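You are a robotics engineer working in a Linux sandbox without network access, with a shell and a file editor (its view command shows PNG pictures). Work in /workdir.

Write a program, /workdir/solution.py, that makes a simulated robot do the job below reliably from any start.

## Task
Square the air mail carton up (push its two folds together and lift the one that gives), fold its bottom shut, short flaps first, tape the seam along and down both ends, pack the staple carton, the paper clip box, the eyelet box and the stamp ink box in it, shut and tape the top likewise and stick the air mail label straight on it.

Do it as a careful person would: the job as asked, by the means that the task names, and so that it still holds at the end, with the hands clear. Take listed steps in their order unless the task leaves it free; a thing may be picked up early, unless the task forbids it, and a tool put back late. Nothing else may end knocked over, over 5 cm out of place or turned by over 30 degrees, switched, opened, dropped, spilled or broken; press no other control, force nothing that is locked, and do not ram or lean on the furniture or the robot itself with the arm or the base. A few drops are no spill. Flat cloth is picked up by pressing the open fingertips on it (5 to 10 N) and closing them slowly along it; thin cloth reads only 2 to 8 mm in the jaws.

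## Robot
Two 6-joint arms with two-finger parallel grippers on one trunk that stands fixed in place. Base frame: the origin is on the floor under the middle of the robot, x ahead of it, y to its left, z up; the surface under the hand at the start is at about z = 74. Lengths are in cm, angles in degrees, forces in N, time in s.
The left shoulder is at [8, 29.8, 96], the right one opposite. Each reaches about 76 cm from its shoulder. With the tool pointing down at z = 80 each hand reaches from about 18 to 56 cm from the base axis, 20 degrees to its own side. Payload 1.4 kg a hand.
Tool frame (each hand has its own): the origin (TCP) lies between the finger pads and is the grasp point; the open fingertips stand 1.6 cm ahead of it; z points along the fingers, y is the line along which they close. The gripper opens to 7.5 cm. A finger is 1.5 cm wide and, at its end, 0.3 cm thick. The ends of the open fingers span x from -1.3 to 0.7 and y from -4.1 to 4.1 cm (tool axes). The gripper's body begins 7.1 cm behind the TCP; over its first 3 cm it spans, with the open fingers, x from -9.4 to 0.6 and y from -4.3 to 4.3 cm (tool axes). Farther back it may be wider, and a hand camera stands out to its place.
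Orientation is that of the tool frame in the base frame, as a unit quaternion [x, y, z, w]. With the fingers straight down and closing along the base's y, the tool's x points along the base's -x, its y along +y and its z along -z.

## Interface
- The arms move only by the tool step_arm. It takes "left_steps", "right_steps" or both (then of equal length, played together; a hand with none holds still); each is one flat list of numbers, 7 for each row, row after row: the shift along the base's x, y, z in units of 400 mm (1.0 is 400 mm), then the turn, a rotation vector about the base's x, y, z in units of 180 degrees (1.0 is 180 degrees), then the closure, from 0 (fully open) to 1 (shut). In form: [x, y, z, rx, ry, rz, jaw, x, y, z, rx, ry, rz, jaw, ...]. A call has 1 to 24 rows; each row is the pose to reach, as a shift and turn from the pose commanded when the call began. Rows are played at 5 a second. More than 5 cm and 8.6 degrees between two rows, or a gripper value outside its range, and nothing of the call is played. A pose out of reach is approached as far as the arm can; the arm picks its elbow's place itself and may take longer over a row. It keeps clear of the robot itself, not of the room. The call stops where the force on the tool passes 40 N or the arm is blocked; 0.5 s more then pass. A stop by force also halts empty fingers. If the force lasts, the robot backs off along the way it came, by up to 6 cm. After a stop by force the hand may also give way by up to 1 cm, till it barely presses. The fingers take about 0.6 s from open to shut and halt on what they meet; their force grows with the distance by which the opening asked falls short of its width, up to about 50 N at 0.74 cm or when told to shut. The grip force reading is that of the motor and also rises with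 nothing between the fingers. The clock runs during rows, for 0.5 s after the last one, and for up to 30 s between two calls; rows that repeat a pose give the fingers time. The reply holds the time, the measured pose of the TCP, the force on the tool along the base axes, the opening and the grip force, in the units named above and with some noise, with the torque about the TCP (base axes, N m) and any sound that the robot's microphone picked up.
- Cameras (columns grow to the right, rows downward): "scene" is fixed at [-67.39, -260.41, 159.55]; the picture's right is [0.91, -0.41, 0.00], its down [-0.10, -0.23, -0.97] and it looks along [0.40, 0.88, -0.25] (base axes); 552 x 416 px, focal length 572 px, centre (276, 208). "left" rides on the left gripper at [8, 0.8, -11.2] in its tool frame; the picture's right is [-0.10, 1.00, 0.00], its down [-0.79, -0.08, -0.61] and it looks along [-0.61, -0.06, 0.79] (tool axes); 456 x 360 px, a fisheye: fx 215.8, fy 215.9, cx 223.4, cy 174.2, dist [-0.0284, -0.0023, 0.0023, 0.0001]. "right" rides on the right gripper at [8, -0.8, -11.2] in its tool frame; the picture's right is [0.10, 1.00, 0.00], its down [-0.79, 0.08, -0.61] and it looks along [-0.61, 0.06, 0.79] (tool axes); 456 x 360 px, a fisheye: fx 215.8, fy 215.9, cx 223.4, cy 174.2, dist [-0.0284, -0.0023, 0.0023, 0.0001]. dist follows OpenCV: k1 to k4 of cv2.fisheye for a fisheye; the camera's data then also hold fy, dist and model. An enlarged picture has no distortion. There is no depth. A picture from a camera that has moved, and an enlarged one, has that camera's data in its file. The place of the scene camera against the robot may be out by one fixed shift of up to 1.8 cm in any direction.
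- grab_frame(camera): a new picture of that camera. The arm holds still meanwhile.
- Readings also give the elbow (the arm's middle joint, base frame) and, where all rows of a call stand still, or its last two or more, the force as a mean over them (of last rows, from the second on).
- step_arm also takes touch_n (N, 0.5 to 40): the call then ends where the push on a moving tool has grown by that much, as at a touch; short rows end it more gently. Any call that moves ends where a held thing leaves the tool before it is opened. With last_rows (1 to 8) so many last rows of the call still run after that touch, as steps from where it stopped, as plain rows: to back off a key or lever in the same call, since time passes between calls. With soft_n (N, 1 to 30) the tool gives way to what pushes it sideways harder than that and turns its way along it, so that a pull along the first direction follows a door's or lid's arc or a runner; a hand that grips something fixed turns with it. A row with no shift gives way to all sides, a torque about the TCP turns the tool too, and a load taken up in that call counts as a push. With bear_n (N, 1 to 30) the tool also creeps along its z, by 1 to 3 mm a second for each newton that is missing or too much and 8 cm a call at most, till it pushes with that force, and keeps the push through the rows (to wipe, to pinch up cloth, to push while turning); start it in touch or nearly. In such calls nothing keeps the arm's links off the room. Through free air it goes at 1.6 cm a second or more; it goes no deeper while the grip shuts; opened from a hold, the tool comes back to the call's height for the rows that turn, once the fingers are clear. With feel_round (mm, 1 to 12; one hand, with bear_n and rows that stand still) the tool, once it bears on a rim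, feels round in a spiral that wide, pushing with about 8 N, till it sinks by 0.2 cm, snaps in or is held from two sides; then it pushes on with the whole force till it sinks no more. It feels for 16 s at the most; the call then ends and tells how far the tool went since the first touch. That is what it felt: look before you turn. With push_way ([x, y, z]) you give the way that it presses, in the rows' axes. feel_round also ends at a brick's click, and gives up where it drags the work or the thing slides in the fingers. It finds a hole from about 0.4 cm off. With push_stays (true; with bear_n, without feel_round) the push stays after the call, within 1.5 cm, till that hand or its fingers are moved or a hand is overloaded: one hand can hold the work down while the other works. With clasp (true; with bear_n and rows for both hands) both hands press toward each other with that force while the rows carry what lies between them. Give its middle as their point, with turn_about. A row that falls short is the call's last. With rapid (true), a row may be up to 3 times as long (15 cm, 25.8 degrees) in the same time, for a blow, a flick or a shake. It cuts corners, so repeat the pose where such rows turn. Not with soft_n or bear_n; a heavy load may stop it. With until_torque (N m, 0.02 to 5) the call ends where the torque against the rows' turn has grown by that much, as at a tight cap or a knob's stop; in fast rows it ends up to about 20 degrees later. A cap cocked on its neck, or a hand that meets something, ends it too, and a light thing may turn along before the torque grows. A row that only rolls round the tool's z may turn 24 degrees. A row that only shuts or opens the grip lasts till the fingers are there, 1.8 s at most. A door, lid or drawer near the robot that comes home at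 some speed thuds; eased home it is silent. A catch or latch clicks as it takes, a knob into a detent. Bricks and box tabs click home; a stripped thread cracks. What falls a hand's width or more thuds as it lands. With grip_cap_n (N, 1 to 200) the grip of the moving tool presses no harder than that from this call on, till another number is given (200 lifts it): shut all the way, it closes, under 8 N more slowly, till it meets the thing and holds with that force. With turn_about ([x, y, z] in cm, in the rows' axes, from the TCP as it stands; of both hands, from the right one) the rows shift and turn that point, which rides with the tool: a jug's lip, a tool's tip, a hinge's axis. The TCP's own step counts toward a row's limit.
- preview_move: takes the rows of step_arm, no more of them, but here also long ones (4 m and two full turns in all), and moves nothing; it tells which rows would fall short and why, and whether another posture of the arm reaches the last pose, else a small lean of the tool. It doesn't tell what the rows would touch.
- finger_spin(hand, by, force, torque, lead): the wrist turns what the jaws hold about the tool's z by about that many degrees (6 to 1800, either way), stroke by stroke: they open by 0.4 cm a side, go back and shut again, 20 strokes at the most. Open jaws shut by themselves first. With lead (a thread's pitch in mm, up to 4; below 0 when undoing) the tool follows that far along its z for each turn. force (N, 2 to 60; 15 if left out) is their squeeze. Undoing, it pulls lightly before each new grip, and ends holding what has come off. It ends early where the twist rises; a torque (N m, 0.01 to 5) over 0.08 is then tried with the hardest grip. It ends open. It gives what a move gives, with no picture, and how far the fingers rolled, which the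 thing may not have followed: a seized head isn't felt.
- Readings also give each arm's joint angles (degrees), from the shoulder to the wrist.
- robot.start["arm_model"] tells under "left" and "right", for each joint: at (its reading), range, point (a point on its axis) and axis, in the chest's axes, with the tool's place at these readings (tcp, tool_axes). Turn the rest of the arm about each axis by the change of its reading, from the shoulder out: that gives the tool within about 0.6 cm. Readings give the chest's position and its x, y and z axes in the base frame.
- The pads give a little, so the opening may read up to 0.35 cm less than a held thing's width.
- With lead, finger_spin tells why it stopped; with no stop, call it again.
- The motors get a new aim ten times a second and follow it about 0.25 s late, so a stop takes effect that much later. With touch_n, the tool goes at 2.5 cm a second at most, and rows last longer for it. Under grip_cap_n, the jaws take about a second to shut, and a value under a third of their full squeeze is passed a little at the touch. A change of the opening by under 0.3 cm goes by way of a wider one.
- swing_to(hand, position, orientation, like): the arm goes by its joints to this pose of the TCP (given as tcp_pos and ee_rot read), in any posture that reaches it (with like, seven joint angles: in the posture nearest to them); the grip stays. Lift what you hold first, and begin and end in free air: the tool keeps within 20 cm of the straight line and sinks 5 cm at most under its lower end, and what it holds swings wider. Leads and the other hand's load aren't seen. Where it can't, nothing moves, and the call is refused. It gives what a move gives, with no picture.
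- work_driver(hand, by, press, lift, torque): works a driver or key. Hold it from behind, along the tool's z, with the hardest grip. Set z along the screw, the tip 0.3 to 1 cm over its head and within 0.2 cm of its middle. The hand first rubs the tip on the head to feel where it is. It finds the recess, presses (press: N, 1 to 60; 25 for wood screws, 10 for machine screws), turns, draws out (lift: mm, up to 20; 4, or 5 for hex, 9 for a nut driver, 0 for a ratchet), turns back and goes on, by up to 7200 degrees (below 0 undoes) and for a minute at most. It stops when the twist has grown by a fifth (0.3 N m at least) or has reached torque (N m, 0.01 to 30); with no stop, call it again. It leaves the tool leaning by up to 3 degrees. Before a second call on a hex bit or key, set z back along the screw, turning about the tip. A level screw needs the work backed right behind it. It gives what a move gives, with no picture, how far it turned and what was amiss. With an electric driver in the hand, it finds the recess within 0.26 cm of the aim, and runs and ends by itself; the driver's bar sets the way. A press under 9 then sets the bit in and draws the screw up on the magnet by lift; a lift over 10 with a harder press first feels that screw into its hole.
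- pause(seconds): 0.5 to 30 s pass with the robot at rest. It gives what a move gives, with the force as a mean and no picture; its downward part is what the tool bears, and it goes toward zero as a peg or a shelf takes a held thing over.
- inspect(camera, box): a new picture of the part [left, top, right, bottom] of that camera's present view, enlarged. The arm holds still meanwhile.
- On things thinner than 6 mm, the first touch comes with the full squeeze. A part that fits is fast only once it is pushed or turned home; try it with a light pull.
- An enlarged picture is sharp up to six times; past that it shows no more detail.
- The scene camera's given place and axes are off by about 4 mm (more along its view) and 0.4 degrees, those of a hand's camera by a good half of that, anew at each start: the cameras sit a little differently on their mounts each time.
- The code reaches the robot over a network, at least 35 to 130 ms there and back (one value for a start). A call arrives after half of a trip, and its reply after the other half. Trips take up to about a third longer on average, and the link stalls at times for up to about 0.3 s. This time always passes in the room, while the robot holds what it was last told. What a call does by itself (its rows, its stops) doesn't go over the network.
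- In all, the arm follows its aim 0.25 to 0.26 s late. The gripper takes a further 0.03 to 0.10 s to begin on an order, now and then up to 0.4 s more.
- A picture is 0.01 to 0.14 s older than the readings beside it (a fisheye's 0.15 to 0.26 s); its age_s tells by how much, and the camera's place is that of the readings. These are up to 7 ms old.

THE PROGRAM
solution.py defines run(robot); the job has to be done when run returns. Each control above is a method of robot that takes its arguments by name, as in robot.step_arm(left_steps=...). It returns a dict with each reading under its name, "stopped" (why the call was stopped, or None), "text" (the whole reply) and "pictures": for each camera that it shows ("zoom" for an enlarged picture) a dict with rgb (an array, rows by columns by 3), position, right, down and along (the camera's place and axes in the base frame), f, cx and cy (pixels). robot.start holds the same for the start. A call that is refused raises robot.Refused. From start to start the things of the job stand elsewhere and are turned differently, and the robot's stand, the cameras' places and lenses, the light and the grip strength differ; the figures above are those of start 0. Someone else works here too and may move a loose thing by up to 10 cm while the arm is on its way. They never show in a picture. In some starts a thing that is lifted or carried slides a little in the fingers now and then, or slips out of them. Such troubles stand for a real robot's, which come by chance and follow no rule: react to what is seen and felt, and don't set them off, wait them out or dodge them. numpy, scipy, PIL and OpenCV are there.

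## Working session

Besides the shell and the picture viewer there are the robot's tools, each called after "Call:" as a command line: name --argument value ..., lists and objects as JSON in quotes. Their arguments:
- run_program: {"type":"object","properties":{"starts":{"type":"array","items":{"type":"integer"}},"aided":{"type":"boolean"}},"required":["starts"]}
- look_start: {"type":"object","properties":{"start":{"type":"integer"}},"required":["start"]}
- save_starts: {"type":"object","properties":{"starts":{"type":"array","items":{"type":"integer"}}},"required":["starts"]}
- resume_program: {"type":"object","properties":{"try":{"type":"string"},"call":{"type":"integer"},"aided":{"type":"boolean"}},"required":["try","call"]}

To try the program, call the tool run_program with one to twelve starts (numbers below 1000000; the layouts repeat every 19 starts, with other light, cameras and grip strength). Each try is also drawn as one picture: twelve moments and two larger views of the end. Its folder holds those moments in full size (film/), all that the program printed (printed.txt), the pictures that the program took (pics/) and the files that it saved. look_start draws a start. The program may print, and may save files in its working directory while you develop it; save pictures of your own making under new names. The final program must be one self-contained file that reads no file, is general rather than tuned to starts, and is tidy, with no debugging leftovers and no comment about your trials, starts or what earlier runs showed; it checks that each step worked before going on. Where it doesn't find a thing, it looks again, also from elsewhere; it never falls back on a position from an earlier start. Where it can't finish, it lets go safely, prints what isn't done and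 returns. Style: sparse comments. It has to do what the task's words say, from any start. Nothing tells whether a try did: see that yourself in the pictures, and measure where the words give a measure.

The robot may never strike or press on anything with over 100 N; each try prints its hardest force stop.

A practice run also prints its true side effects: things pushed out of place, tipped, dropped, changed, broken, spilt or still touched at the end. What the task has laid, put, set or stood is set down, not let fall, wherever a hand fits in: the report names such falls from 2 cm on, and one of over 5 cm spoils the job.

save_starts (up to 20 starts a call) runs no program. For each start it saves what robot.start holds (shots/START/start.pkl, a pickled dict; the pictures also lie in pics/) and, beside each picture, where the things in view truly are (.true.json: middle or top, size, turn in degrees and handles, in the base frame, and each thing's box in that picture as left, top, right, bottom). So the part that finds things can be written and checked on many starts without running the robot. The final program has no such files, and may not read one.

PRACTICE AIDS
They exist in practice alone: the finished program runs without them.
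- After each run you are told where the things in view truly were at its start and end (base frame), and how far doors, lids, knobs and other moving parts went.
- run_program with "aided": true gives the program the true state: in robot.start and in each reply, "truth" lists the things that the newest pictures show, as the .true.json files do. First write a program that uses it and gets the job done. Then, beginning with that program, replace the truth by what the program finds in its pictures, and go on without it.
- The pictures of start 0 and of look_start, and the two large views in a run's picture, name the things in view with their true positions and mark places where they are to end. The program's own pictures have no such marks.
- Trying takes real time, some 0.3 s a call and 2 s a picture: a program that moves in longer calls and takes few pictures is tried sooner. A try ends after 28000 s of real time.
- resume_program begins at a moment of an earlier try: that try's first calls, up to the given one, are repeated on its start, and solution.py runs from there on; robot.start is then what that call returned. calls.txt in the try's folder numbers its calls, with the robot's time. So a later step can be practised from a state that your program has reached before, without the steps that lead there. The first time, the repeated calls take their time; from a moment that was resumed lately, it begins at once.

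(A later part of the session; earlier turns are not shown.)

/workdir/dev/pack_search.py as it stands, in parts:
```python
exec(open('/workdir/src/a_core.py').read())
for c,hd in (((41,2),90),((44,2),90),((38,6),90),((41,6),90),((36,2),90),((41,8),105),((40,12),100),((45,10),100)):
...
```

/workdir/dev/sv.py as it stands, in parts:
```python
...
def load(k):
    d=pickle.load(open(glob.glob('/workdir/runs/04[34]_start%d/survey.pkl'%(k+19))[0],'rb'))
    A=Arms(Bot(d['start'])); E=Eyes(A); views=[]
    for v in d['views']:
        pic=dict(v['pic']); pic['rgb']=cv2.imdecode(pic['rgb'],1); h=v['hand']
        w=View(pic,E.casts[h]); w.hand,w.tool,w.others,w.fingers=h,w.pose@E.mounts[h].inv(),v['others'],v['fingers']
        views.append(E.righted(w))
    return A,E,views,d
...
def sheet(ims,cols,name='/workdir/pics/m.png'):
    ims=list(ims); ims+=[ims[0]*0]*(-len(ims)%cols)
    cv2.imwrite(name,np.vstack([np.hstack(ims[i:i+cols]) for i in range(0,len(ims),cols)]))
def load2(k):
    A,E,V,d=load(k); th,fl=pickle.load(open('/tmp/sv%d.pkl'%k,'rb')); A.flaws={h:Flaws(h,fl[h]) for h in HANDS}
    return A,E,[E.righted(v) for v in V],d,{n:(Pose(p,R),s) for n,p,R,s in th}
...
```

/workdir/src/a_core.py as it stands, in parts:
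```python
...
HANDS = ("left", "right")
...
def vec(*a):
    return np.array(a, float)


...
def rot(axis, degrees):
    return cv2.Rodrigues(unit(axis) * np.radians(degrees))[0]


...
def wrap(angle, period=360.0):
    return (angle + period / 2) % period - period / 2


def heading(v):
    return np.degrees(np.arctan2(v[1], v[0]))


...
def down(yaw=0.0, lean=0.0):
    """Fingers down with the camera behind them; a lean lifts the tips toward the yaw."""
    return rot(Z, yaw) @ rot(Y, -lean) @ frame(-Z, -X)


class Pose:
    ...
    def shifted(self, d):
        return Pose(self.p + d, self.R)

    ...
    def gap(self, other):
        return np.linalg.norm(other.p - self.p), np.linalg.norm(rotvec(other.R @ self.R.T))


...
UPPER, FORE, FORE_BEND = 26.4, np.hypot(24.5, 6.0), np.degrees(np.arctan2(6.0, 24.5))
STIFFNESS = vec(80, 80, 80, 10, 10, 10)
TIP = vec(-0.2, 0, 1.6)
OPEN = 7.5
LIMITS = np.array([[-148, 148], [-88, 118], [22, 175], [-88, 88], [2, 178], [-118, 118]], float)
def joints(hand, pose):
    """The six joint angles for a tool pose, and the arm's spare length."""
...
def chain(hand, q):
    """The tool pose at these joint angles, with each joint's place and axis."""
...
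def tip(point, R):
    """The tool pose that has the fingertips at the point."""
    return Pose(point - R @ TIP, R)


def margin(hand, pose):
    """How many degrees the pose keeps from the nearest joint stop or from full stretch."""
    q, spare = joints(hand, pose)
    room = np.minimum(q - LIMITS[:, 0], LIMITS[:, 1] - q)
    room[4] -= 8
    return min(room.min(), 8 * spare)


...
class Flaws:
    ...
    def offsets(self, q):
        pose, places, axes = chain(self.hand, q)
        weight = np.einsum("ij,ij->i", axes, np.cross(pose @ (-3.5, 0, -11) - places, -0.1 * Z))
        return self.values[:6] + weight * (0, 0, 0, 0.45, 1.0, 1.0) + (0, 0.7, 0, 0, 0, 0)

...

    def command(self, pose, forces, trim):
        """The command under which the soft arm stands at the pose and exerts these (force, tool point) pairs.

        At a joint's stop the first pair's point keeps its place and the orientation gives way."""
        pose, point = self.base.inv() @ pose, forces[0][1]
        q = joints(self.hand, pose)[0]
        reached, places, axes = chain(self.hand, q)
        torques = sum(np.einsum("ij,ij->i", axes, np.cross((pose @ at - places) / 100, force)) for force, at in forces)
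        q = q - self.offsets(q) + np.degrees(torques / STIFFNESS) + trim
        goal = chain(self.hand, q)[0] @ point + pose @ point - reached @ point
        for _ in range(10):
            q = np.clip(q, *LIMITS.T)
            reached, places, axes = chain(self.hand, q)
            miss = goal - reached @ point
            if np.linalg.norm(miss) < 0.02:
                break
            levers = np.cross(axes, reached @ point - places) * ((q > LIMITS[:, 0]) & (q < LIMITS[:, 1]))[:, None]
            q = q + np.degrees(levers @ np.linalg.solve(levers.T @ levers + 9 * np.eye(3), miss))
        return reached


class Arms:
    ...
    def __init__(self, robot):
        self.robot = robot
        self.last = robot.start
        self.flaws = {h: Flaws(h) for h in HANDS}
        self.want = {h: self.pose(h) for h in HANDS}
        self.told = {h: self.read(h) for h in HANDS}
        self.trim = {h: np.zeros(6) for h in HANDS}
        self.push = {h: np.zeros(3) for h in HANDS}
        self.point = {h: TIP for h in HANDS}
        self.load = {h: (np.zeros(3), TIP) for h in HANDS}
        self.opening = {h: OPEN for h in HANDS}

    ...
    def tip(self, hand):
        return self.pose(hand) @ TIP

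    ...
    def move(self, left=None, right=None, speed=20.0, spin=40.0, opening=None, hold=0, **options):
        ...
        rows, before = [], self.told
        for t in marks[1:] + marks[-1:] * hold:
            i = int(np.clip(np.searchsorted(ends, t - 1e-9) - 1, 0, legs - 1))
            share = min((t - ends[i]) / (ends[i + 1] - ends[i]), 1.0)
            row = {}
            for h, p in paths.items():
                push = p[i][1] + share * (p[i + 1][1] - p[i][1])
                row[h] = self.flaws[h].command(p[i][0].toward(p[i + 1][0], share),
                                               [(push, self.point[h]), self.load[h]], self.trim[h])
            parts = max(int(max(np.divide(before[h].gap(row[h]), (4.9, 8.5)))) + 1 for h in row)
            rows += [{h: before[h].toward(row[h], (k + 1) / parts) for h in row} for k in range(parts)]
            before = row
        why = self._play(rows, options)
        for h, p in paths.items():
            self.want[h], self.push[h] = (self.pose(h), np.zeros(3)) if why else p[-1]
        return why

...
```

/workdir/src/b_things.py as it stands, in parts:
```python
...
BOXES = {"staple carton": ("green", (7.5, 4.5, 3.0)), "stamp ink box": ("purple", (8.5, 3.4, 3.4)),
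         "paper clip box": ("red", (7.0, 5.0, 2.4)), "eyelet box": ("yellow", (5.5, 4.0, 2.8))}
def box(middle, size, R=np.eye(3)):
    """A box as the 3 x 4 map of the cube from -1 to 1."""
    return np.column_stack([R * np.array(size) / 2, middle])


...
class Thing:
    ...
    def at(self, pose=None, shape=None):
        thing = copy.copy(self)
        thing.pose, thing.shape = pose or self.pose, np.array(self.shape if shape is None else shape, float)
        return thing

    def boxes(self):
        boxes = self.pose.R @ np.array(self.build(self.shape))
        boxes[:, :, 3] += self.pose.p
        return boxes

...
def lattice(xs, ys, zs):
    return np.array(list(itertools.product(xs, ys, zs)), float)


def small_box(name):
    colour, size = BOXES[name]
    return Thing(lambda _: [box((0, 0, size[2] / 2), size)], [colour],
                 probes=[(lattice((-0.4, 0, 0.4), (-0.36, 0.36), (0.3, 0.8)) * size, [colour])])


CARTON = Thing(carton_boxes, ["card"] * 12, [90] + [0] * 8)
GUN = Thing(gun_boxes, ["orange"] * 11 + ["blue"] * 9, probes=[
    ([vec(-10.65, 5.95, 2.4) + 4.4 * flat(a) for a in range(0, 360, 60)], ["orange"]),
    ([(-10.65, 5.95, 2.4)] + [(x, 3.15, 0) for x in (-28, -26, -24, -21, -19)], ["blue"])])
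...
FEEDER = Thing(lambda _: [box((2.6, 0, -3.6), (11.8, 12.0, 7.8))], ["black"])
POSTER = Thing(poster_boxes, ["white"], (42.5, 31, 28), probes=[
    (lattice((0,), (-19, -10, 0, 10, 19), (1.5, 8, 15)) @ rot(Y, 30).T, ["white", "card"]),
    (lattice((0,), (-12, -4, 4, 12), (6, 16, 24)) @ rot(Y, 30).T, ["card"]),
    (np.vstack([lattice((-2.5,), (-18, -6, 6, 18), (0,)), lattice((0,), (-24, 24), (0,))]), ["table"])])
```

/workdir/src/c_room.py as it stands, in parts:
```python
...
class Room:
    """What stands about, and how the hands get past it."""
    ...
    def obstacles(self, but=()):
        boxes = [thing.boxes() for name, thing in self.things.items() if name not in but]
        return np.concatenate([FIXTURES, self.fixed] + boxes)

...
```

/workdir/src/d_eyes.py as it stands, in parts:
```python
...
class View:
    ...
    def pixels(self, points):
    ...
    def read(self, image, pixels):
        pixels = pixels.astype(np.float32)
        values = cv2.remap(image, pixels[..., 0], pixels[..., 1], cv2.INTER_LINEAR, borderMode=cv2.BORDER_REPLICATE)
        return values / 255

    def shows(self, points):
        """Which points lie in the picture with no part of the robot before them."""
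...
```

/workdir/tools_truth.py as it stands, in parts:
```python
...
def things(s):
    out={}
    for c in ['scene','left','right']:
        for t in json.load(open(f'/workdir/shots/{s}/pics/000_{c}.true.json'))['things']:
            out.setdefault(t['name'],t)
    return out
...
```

View /workdir/pics/m.png

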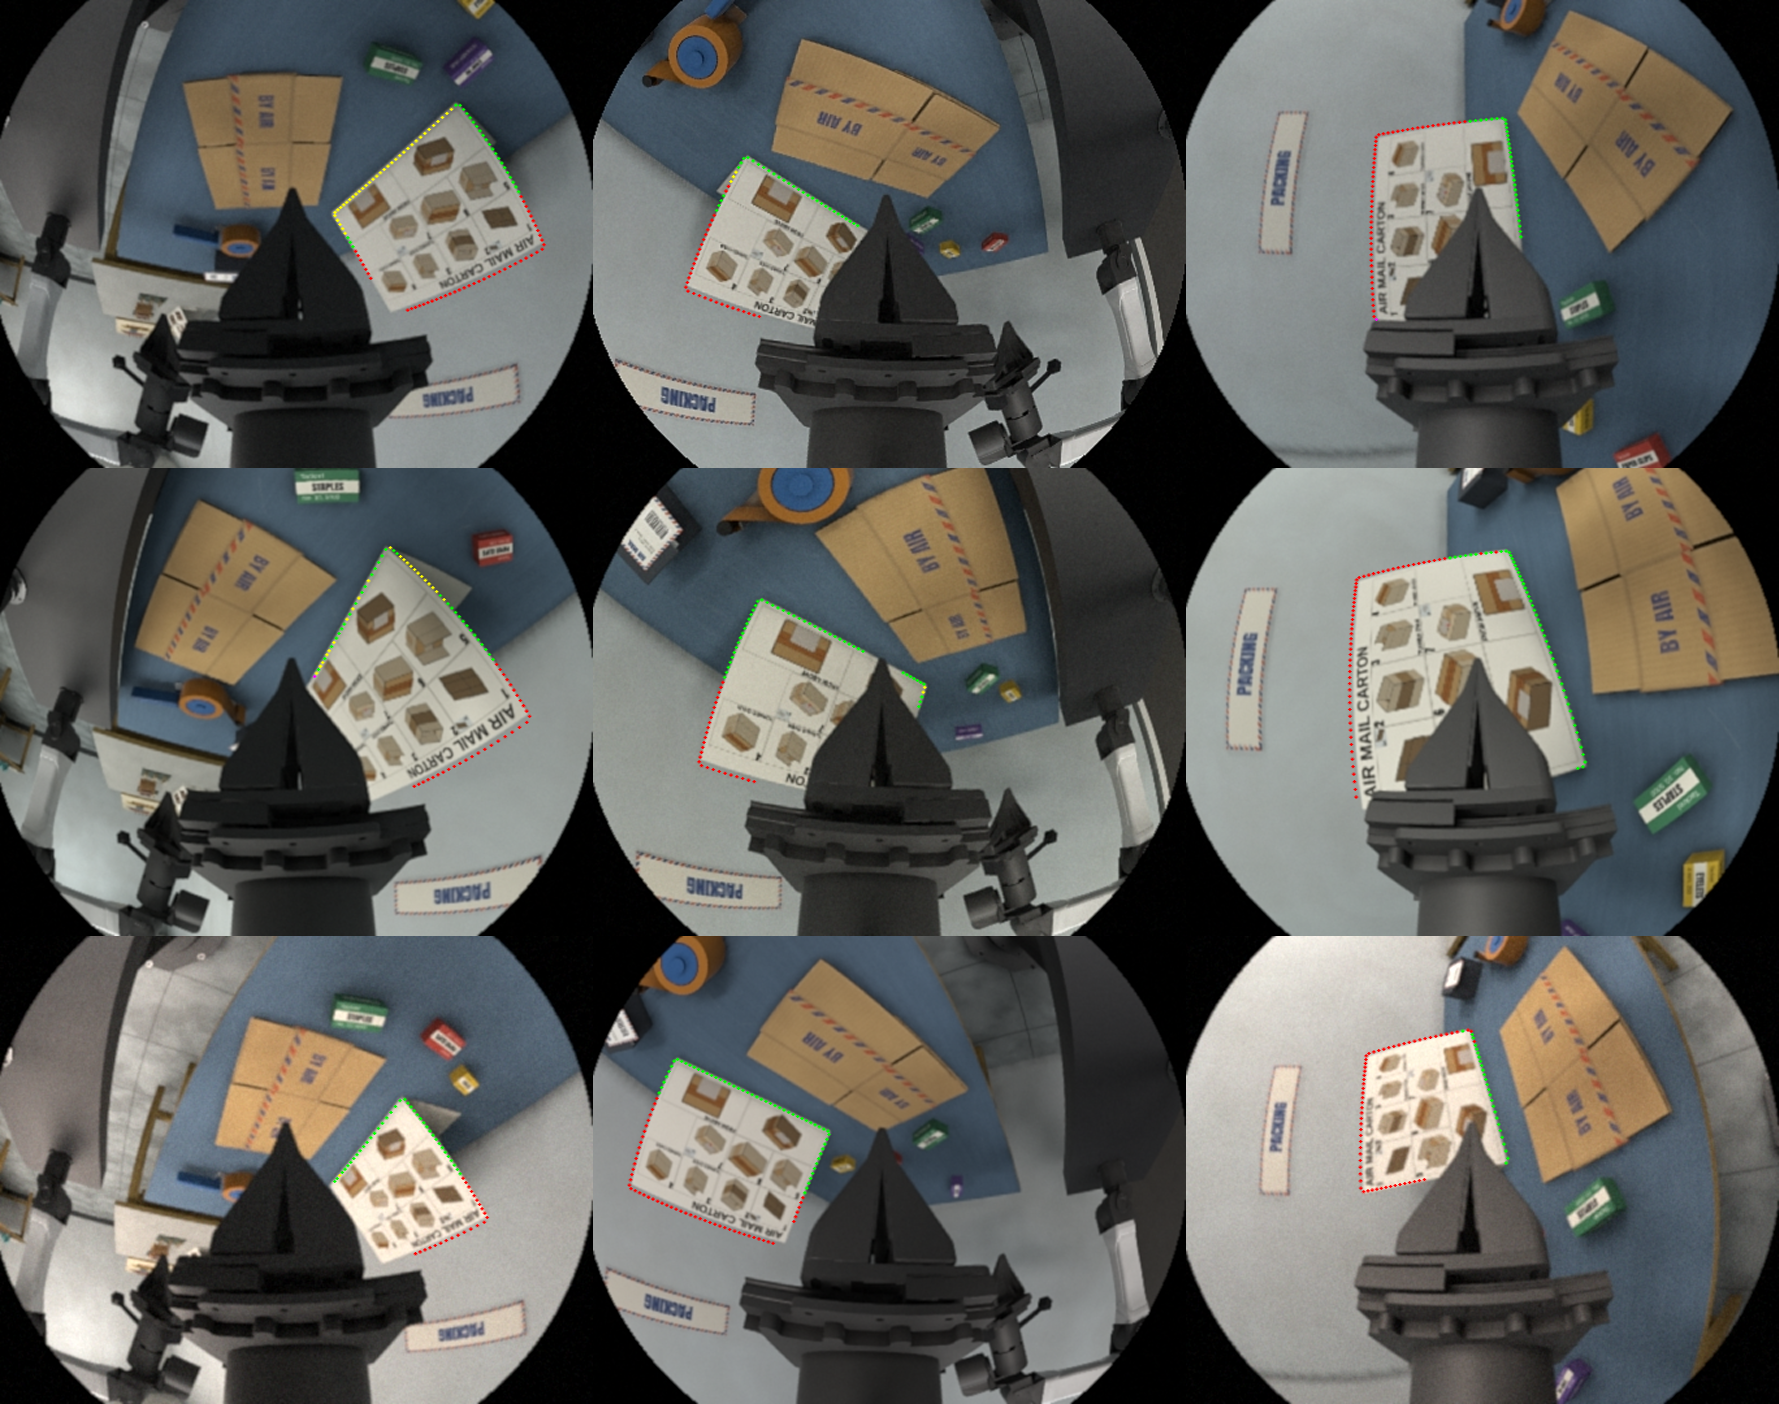

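```bash
cd /workdir; cat > /tmp/t.py <<'EOF'
exec(open('/workdir/dev/sv.py').read())
ims=[]
xs,ys=np.arange(95,5,-.5),np.arange(75,-85,-.5)
P=np.array([(x,y,74) for x in xs for y in ys])
for k in range(19):
    A,E,V,d,F=load2(k)
    yes=np.zeros(len(P)); n=np.zeros(len(P))
    for v in V[:8]:
        px=v.pixels(P).reshape(len(xs),len(ys),2); ok=np.concatenate([v.shows(c) for c in np.array_split(P,20)])
        yes+=ok*v.read(v.masks['table'],px).ravel(); n+=ok
    im=np.zeros((len(P),3),np.uint8); im[:]=(yes/np.maximum(n,1)*255)[:,None]; im[n==0]=(0,0,120); im=cv2.resize(im.reshape(len(xs),len(ys),3),None,fx=1.5,fy=1.5)
    def px(p): return np.column_stack([(75-p[:,1])*3,(95-p[:,0])*3]).astype(np.int32)
    for x in range(10,95,10): cv2.polylines(im,[px(np.array([[x,75],[x,-85]]))],0,(0,120,0) if x!=40 else (0,200,0))
    for y in range(-80,75,20): cv2.polylines(im,[px(np.array([[5,y],[95,y]]))],0,(0,120,0) if y else (0,200,0))
    M={'carton':CARTON,'gun':GUN,'label':FEEDER,'poster':POSTER,**{b:small_box(b) for b in BOXES}}
    for nme,(p,s) in F.items():
        for b in M[nme].at(p,s if nme!='label' else None).boxes():
            c=b[:,3]+lattice((-1,1),(-1,1),(-1,1))@b[:,:3].T
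            cv2.polylines(im,[cv2.convexHull(px(c))],1,(0,140,255) if nme not in BOXES else (255,0,255),1)
    cv2.putText(im,str(k),(5,25),0,.9,(0,255,255),2); ims.append(im)
sheet(ims,4)
EOF
python3 /tmp/t.py
```

```text
(no output)
```

View /workdir/pics/m.png

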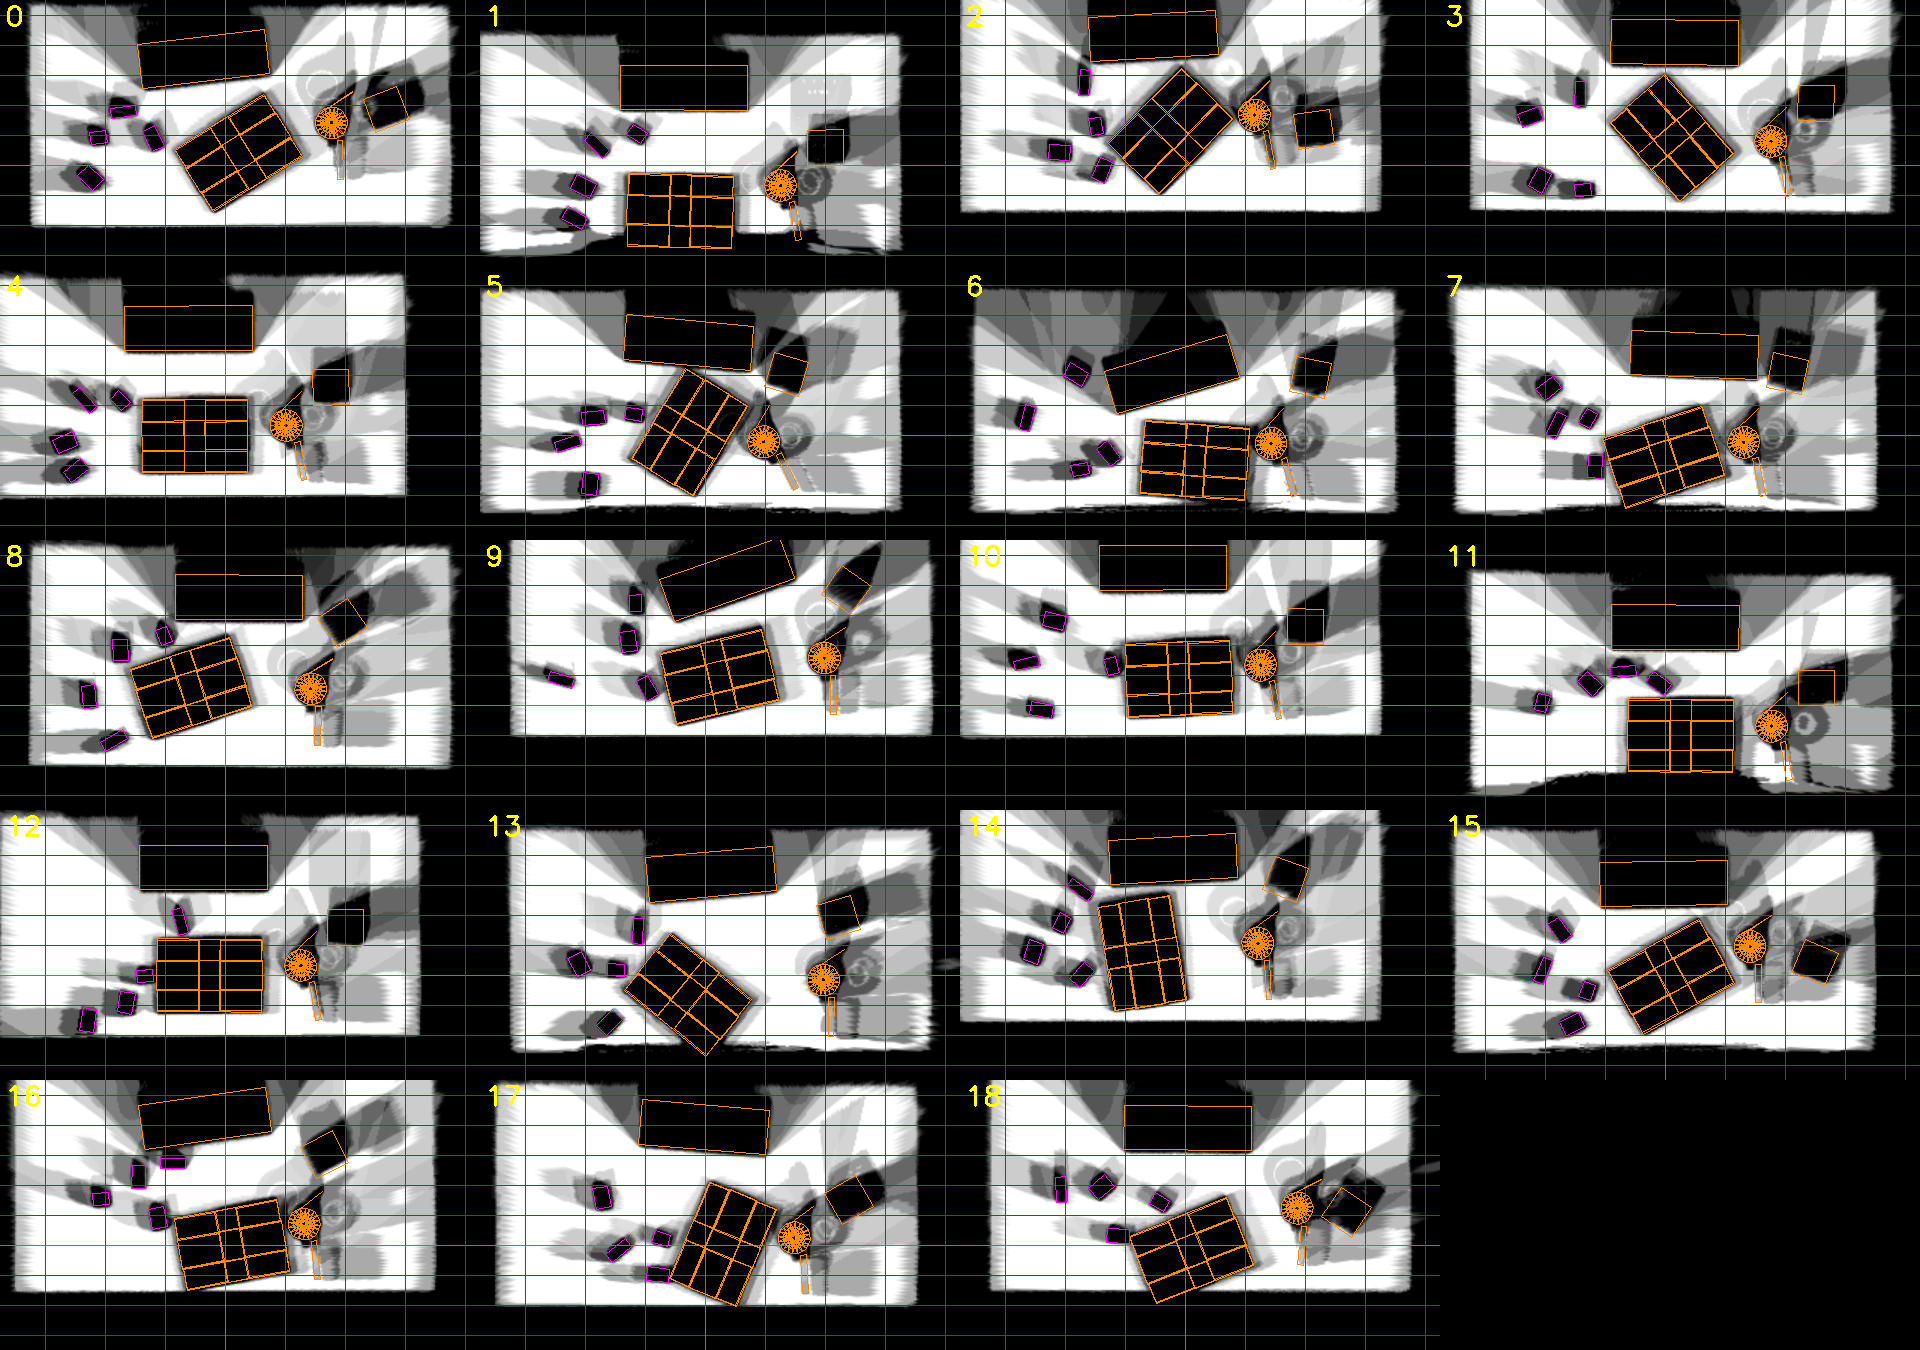

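```bash
cd /workdir; cat > /tmp/t.py <<'EOF'
exec(open('/workdir/dev/sv.py').read())
rows=[]
for k in range(19):
    d=pickle.load(open(glob.glob('/workdir/runs/04[34]_start%d/survey.pkl'%(k+19))[0],'rb'))
    for i,(h,b,c,r) in enumerate(d['track']):
        pose,places,axes=chain(h,c)
        g=np.einsum("ij,ij->i", axes, np.cross(pose @ (-3.5, 0, -11) - places, -0.1 * Z))
        rows.append((k,h=='left',i//2,c-b,r-c,g,chain(h,r)[0]@TIP-pose@TIP))
K,H,I=[np.array([r[j] for r in rows]) for j in range(3)]; D,Er,G,Te=[np.array([r[j] for r in rows]) for j in range(3,7)]
print('rms',Er.std(0),'mean',Er.mean(0),'tip',Te.mean(0),Te.std(0))
for i in range(9):
    m=(I==i)&H; print(i,'move',D[m].mean(0).round(),'err',Er[m].mean(0),'sd',Er[m].std(0),'g',G[m].mean(0))
for j in range(6):
    M=np.column_stack([np.clip(D[:,j]/3,-1,1),G[:,j],np.ones(len(D))])
    c=np.linalg.lstsq(M,Er[:,j],rcond=None)[0]; res=Er[:,j]-M@c
    per=[];r2=[]
    for k in range(19):
        for h in (0,1):
            m=(K==k)&(H==h); cc=np.linalg.lstsq(M[m][:,:2],Er[m,j],rcond=None)[0]; per.append(cc); r2+=list(Er[m,j]-M[m][:,:2]@cc)
    print(j+1,c,'res',res.std().round(2),'per-arm',np.mean(per,0),np.std(per,0),np.std(r2).round(2))
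EOF
python3 /tmp/t.py
```

```text
rms [0.34 0.58 0.58 0.54 0.54 0.45] mean [ 0.01 -0.08  0.01  0.25 -0.01  0.03] tip [-0.02  0.   -0.03] [0.3  0.21 0.22]
0 move [  3. -14.   3.   2.  -2.   3.] err [-0.14  0.54 -0.17  0.05  0.39 -0.18] sd [0.38 0.28 0.51 0.41 0.19 0.49] g [ 0.    2.24  2.61  0.13 -0.   -0.  ]
1 move [ -6.   4. -12. -12.  -2.  -6.] err [ 0.22 -0.39  0.59  0.53  0.39  0.3 ] sd [0.22 0.19 0.31 0.25 0.18 0.25] g [ 0.    2.8   2.96  0.57  0.02 -0.  ]
2 move [-27.  -3.   7.   6.  -9.  23.] err [ 0.3   0.42 -0.36 -0.45  0.37 -0.37] sd [0.15 0.19 0.23 0.21 0.13 0.21] g [0.   2.46 2.79 0.35 0.07 0.  ]
3 move [ 48.  20.  22. -25. -48.  28.] err [-0.28 -0.68 -0.4   0.4   0.74 -0.37] sd [0.17 0.27 0.35 0.52 0.18 0.49] g [ 0.    2.83  2.21 -0.01  0.44  0.04]
4 move [-60.  15. -27.  15.  66.  18.] err [ 0.3  -0.63  0.52  0.34 -0.49 -0.4 ] sd [0.1  0.2  0.33 0.27 0.11 0.17] g [ 0.    3.63  2.4  -0.03 -0.16 -0.  ]
5 move [-13. -20.  44. -71.  29. -33.] err [ 0.29  0.63 -0.61  0.83 -0.63  0.34] sd [0.11 0.13 0.13 0.23 0.22 0.16] g [ 0.    3.04  2.71  0.78 -0.27 -0.07]
6 move [  37.   21.  -37.   77.  -51. -129.] err [ 0.22 -0.67  0.44  0.3   0.48  0.39] sd [0.13 0.25 0.26 0.21 0.11 0.22] g [ 0.    3.23  1.94 -0.36  0.23 -0.02]
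7 move [  5. -46.  60. -93. -29.  -7.] err [-0.27  0.44 -0.53  0.69  0.56  0.29] sd [0.22 0.28 0.25 0.48 0.29 0.2 ] g [0.   2.17 2.94 0.96 0.21 0.08]
8 move [ 15.   8. -57. 101.  42. 106.] err [-0.28 -0.39  0.69 -0.36 -0.45 -0.44] sd [0.19 0.19 0.26 0.22 0.15 0.2 ] g [ 0.    2.24  2.61  0.13 -0.   -0.  ]
1 [-0.24  0.    0.  ] res 0.24 per-arm [-0.24  0.  ] [0.06 0.  ] 0.23
2 [-0.5  -0.1   0.25] res 0.26 per-arm [-0.52 -0.01] [0.08 0.03] 0.24
3 [-0.51  0.05 -0.09] res 0.29 per-arm [-0.51  0.02] [0.09 0.04] 0.26
4 [-0.35 -0.11  0.29] res 0.44 per-arm [-0.23  0.35] [0.1  0.33] 0.43
5 [-0.43  0.6  -0.01] res 0.2 per-arm [-0.42  0.6 ] [0.1  0.46] 0.17
6 [-0.37 -0.39  0.01] res 0.24 per-arm [-0.37 -0.38] [0.06 1.94] 0.22
```

```bash
cd /workdir
python3 - <<'EOF'
p='/workdir/src/a_core.py'; s=open(p).read()
s=s.replace('''STIFFNESS = vec(80, 80, 80, 10, 10, 10)
''','''STIFFNESS = vec(80, 80, 80, 10, 10, 10)
FRICTION = vec(0.27, 0.52, 0.52, 0.4, 0.43, 0.37)
''')
s=s.replace('''    def command(self, pose, forces, trim):
        """The command under which the soft arm stands at the pose and exerts these (force, tool point) pairs.

        At a joint's stop the first pair's point keeps its place and the orientation gives way."""''','''    def command(self, pose, forces, trail):
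        """The command under which the soft arm stands at the pose and exerts these (force, tool point) pairs.

        The trail is dragged behind the joints, to tell which way friction acts. At a joint's stop the first
        pair's point keeps its place and the orientation gives way."""''')
s=s.replace('''        q = q - self.offsets(q) + np.degrees(torques / STIFFNESS) + trim
''','''        q = q - self.offsets(q) + np.degrees(torques / STIFFNESS)
        trail[:] = np.clip(trail, q - 0.5, q + 0.5)
        q = q + 2 * FRICTION * (q - trail)
''')
s=s.replace("self.trim = {h: np.zeros(6) for h in HANDS}","self.trail = {h: joints(h, self.read(h))[0] for h in HANDS}").replace("self.trim[h]","self.trail[h]")
open(p,'w').write(s)
EOF
cat > /tmp/t.py <<'EOF'
exec(open('/workdir/dev/sv.py').read())
for k in range(19):
    A,E,V,d,F=load2(k); room=Room(A); room.fixed=[box((50,0,60),(100,200,2))]
    M={'carton':CARTON,'gun':GUN,'label':FEEDER,'poster':POSTER,**{b:small_box(b) for b in BOXES}}
    room.things={n:M[n].at(p,s if n!='label' else None) for n,(p,s) in F.items()}
    s='%2d'%k
    for n in BOXES:
        B=room.things[n].pose; obs=room.obstacles((n,'carton')); w=BOXES[n][1][1]
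        best=None
        for cost,(e,skew,lean,tilt) in sorted((abs(lean)/15+abs(skew)/10+abs(tilt)/4,(e,skew,lean,tilt)) for e in (0,180) for skew in (0,-15,15,-30,30) for lean in (0,-15,15,-30,30,-45,42) for tilt in (0,-8,8)):
            H=B@tip(vec(0,0,.8),down(e+skew,lean)@rot(X,tilt))
            if min(margin('left',P) for P in (H,H.shifted(6*Z)))>15 and room.gap('left',H,obs,min(7.5,w+2.6))>.7: best=(skew,lean,tilt); break
        s+=' | %s (%2.0f %2.0f %4.0f) %s'%(n[:5],*B.p[:2],wrap(heading(B.R[:,0]),180),best if best!=(0,0,0) else 'up')
    print(s)
EOF
python3 /tmp/t.py
```

```text
 0 | stapl (49 24   24) up | stamp (58 34  -83) (0, 0, 8) | paper (36 45   45) up | eyele (49 42  -83) up
 1 | stapl (22 43   59) up | stamp (47 36   45) up | paper (33 41   62) up | eyele (50 23   55) up
 2 | stapl (38 28  -22) up | stamp (67 34   -3) (0, 42, 0) | paper (44 42   88) up | eyele (53 30    8) (0, 15, 0)
 3 | stapl (56 45  -69) (0, 0, 8) | stamp (64 28   -1) (0, 30, 0) | paper (35 42  -31) up | eyele (32 27  -87) up
 4 | stapl (28 50  -51) up | stamp (51 47   44) (0, 15, 0) | paper (37 53  -67) up | eyele (51 35   44) up
 5 | stapl (46 37  -84) up | stamp (37 46  -72) up | paper (24 38   -6) up | eyele (47 24   83) up
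 6 | stapl (34 25   38) up | stamp (46 52  -15) up | paper (60 36   60) (0, 15, 8) | eyele (28 35  -79) up
 7 | stapl (29 23   -3) up | stamp (43 36  -28) up | paper (56 39  -51) (0, 15, 0) | eyele (46 26  -31) up
 8 | stapl (43 45    5) up | stamp (28 37  -61) up | paper (58 35    2) (0, 15, 0) | eyele (63 20   20) (0, 30, 0)
 9 | stapl (46 19   28) up | stamp (48 48   73) up | paper (61 26    8) (0, 30, 0) | eyele (74 23    2) None
10 | stapl (38 48   80) up | stamp (54 53  -78) (0, 0, -8) | paper (68 44   76) (-30, 42, 8) | eyele (53 24   16) (0, 15, 0)
11 | stapl (47  2   55) up | stamp (51 14  -87) up | paper (47 25   45) up | eyele (41 41  -14) up
12 | stapl (25 46   -9) up | stamp (58 15   15) (0, 30, 0) | paper (31 33   -9) up | eyele (40 27  -85) up
13 | stapl (24 32  -45) up | stamp (55 22   -3) (0, 15, 0) | paper (44 42   27) up | eyele (42 30   89) up
14 | stapl (40 34  -42) up | stamp (68 35   54) (-15, 42, 0) | paper (48 51  -18) up | eyele (57 41  -27) (0, 15, 0)
15 | stapl (55 35   36) (0, 15, 0) | stamp (41 41  -22) up | paper (24 31  -63) up | eyele (35 26  -20) up
16 | stapl (63 29   -1) (0, 30, 0) | stamp (67 17   90) None | paper (49 22   11) up | eyele (55 41  -85) up
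17 | stapl (30 16   84) up | stamp (38 29  -50) up | paper (56 34    9) (0, 15, 0) | eyele (42 15   74) up
18 | stapl (43 22   88) up | stamp (58 41    2) (0, 30, 0) | paper (59 28  -49) (0, 30, 0) | eyele (54  9   60) (0, 0, 8)
```

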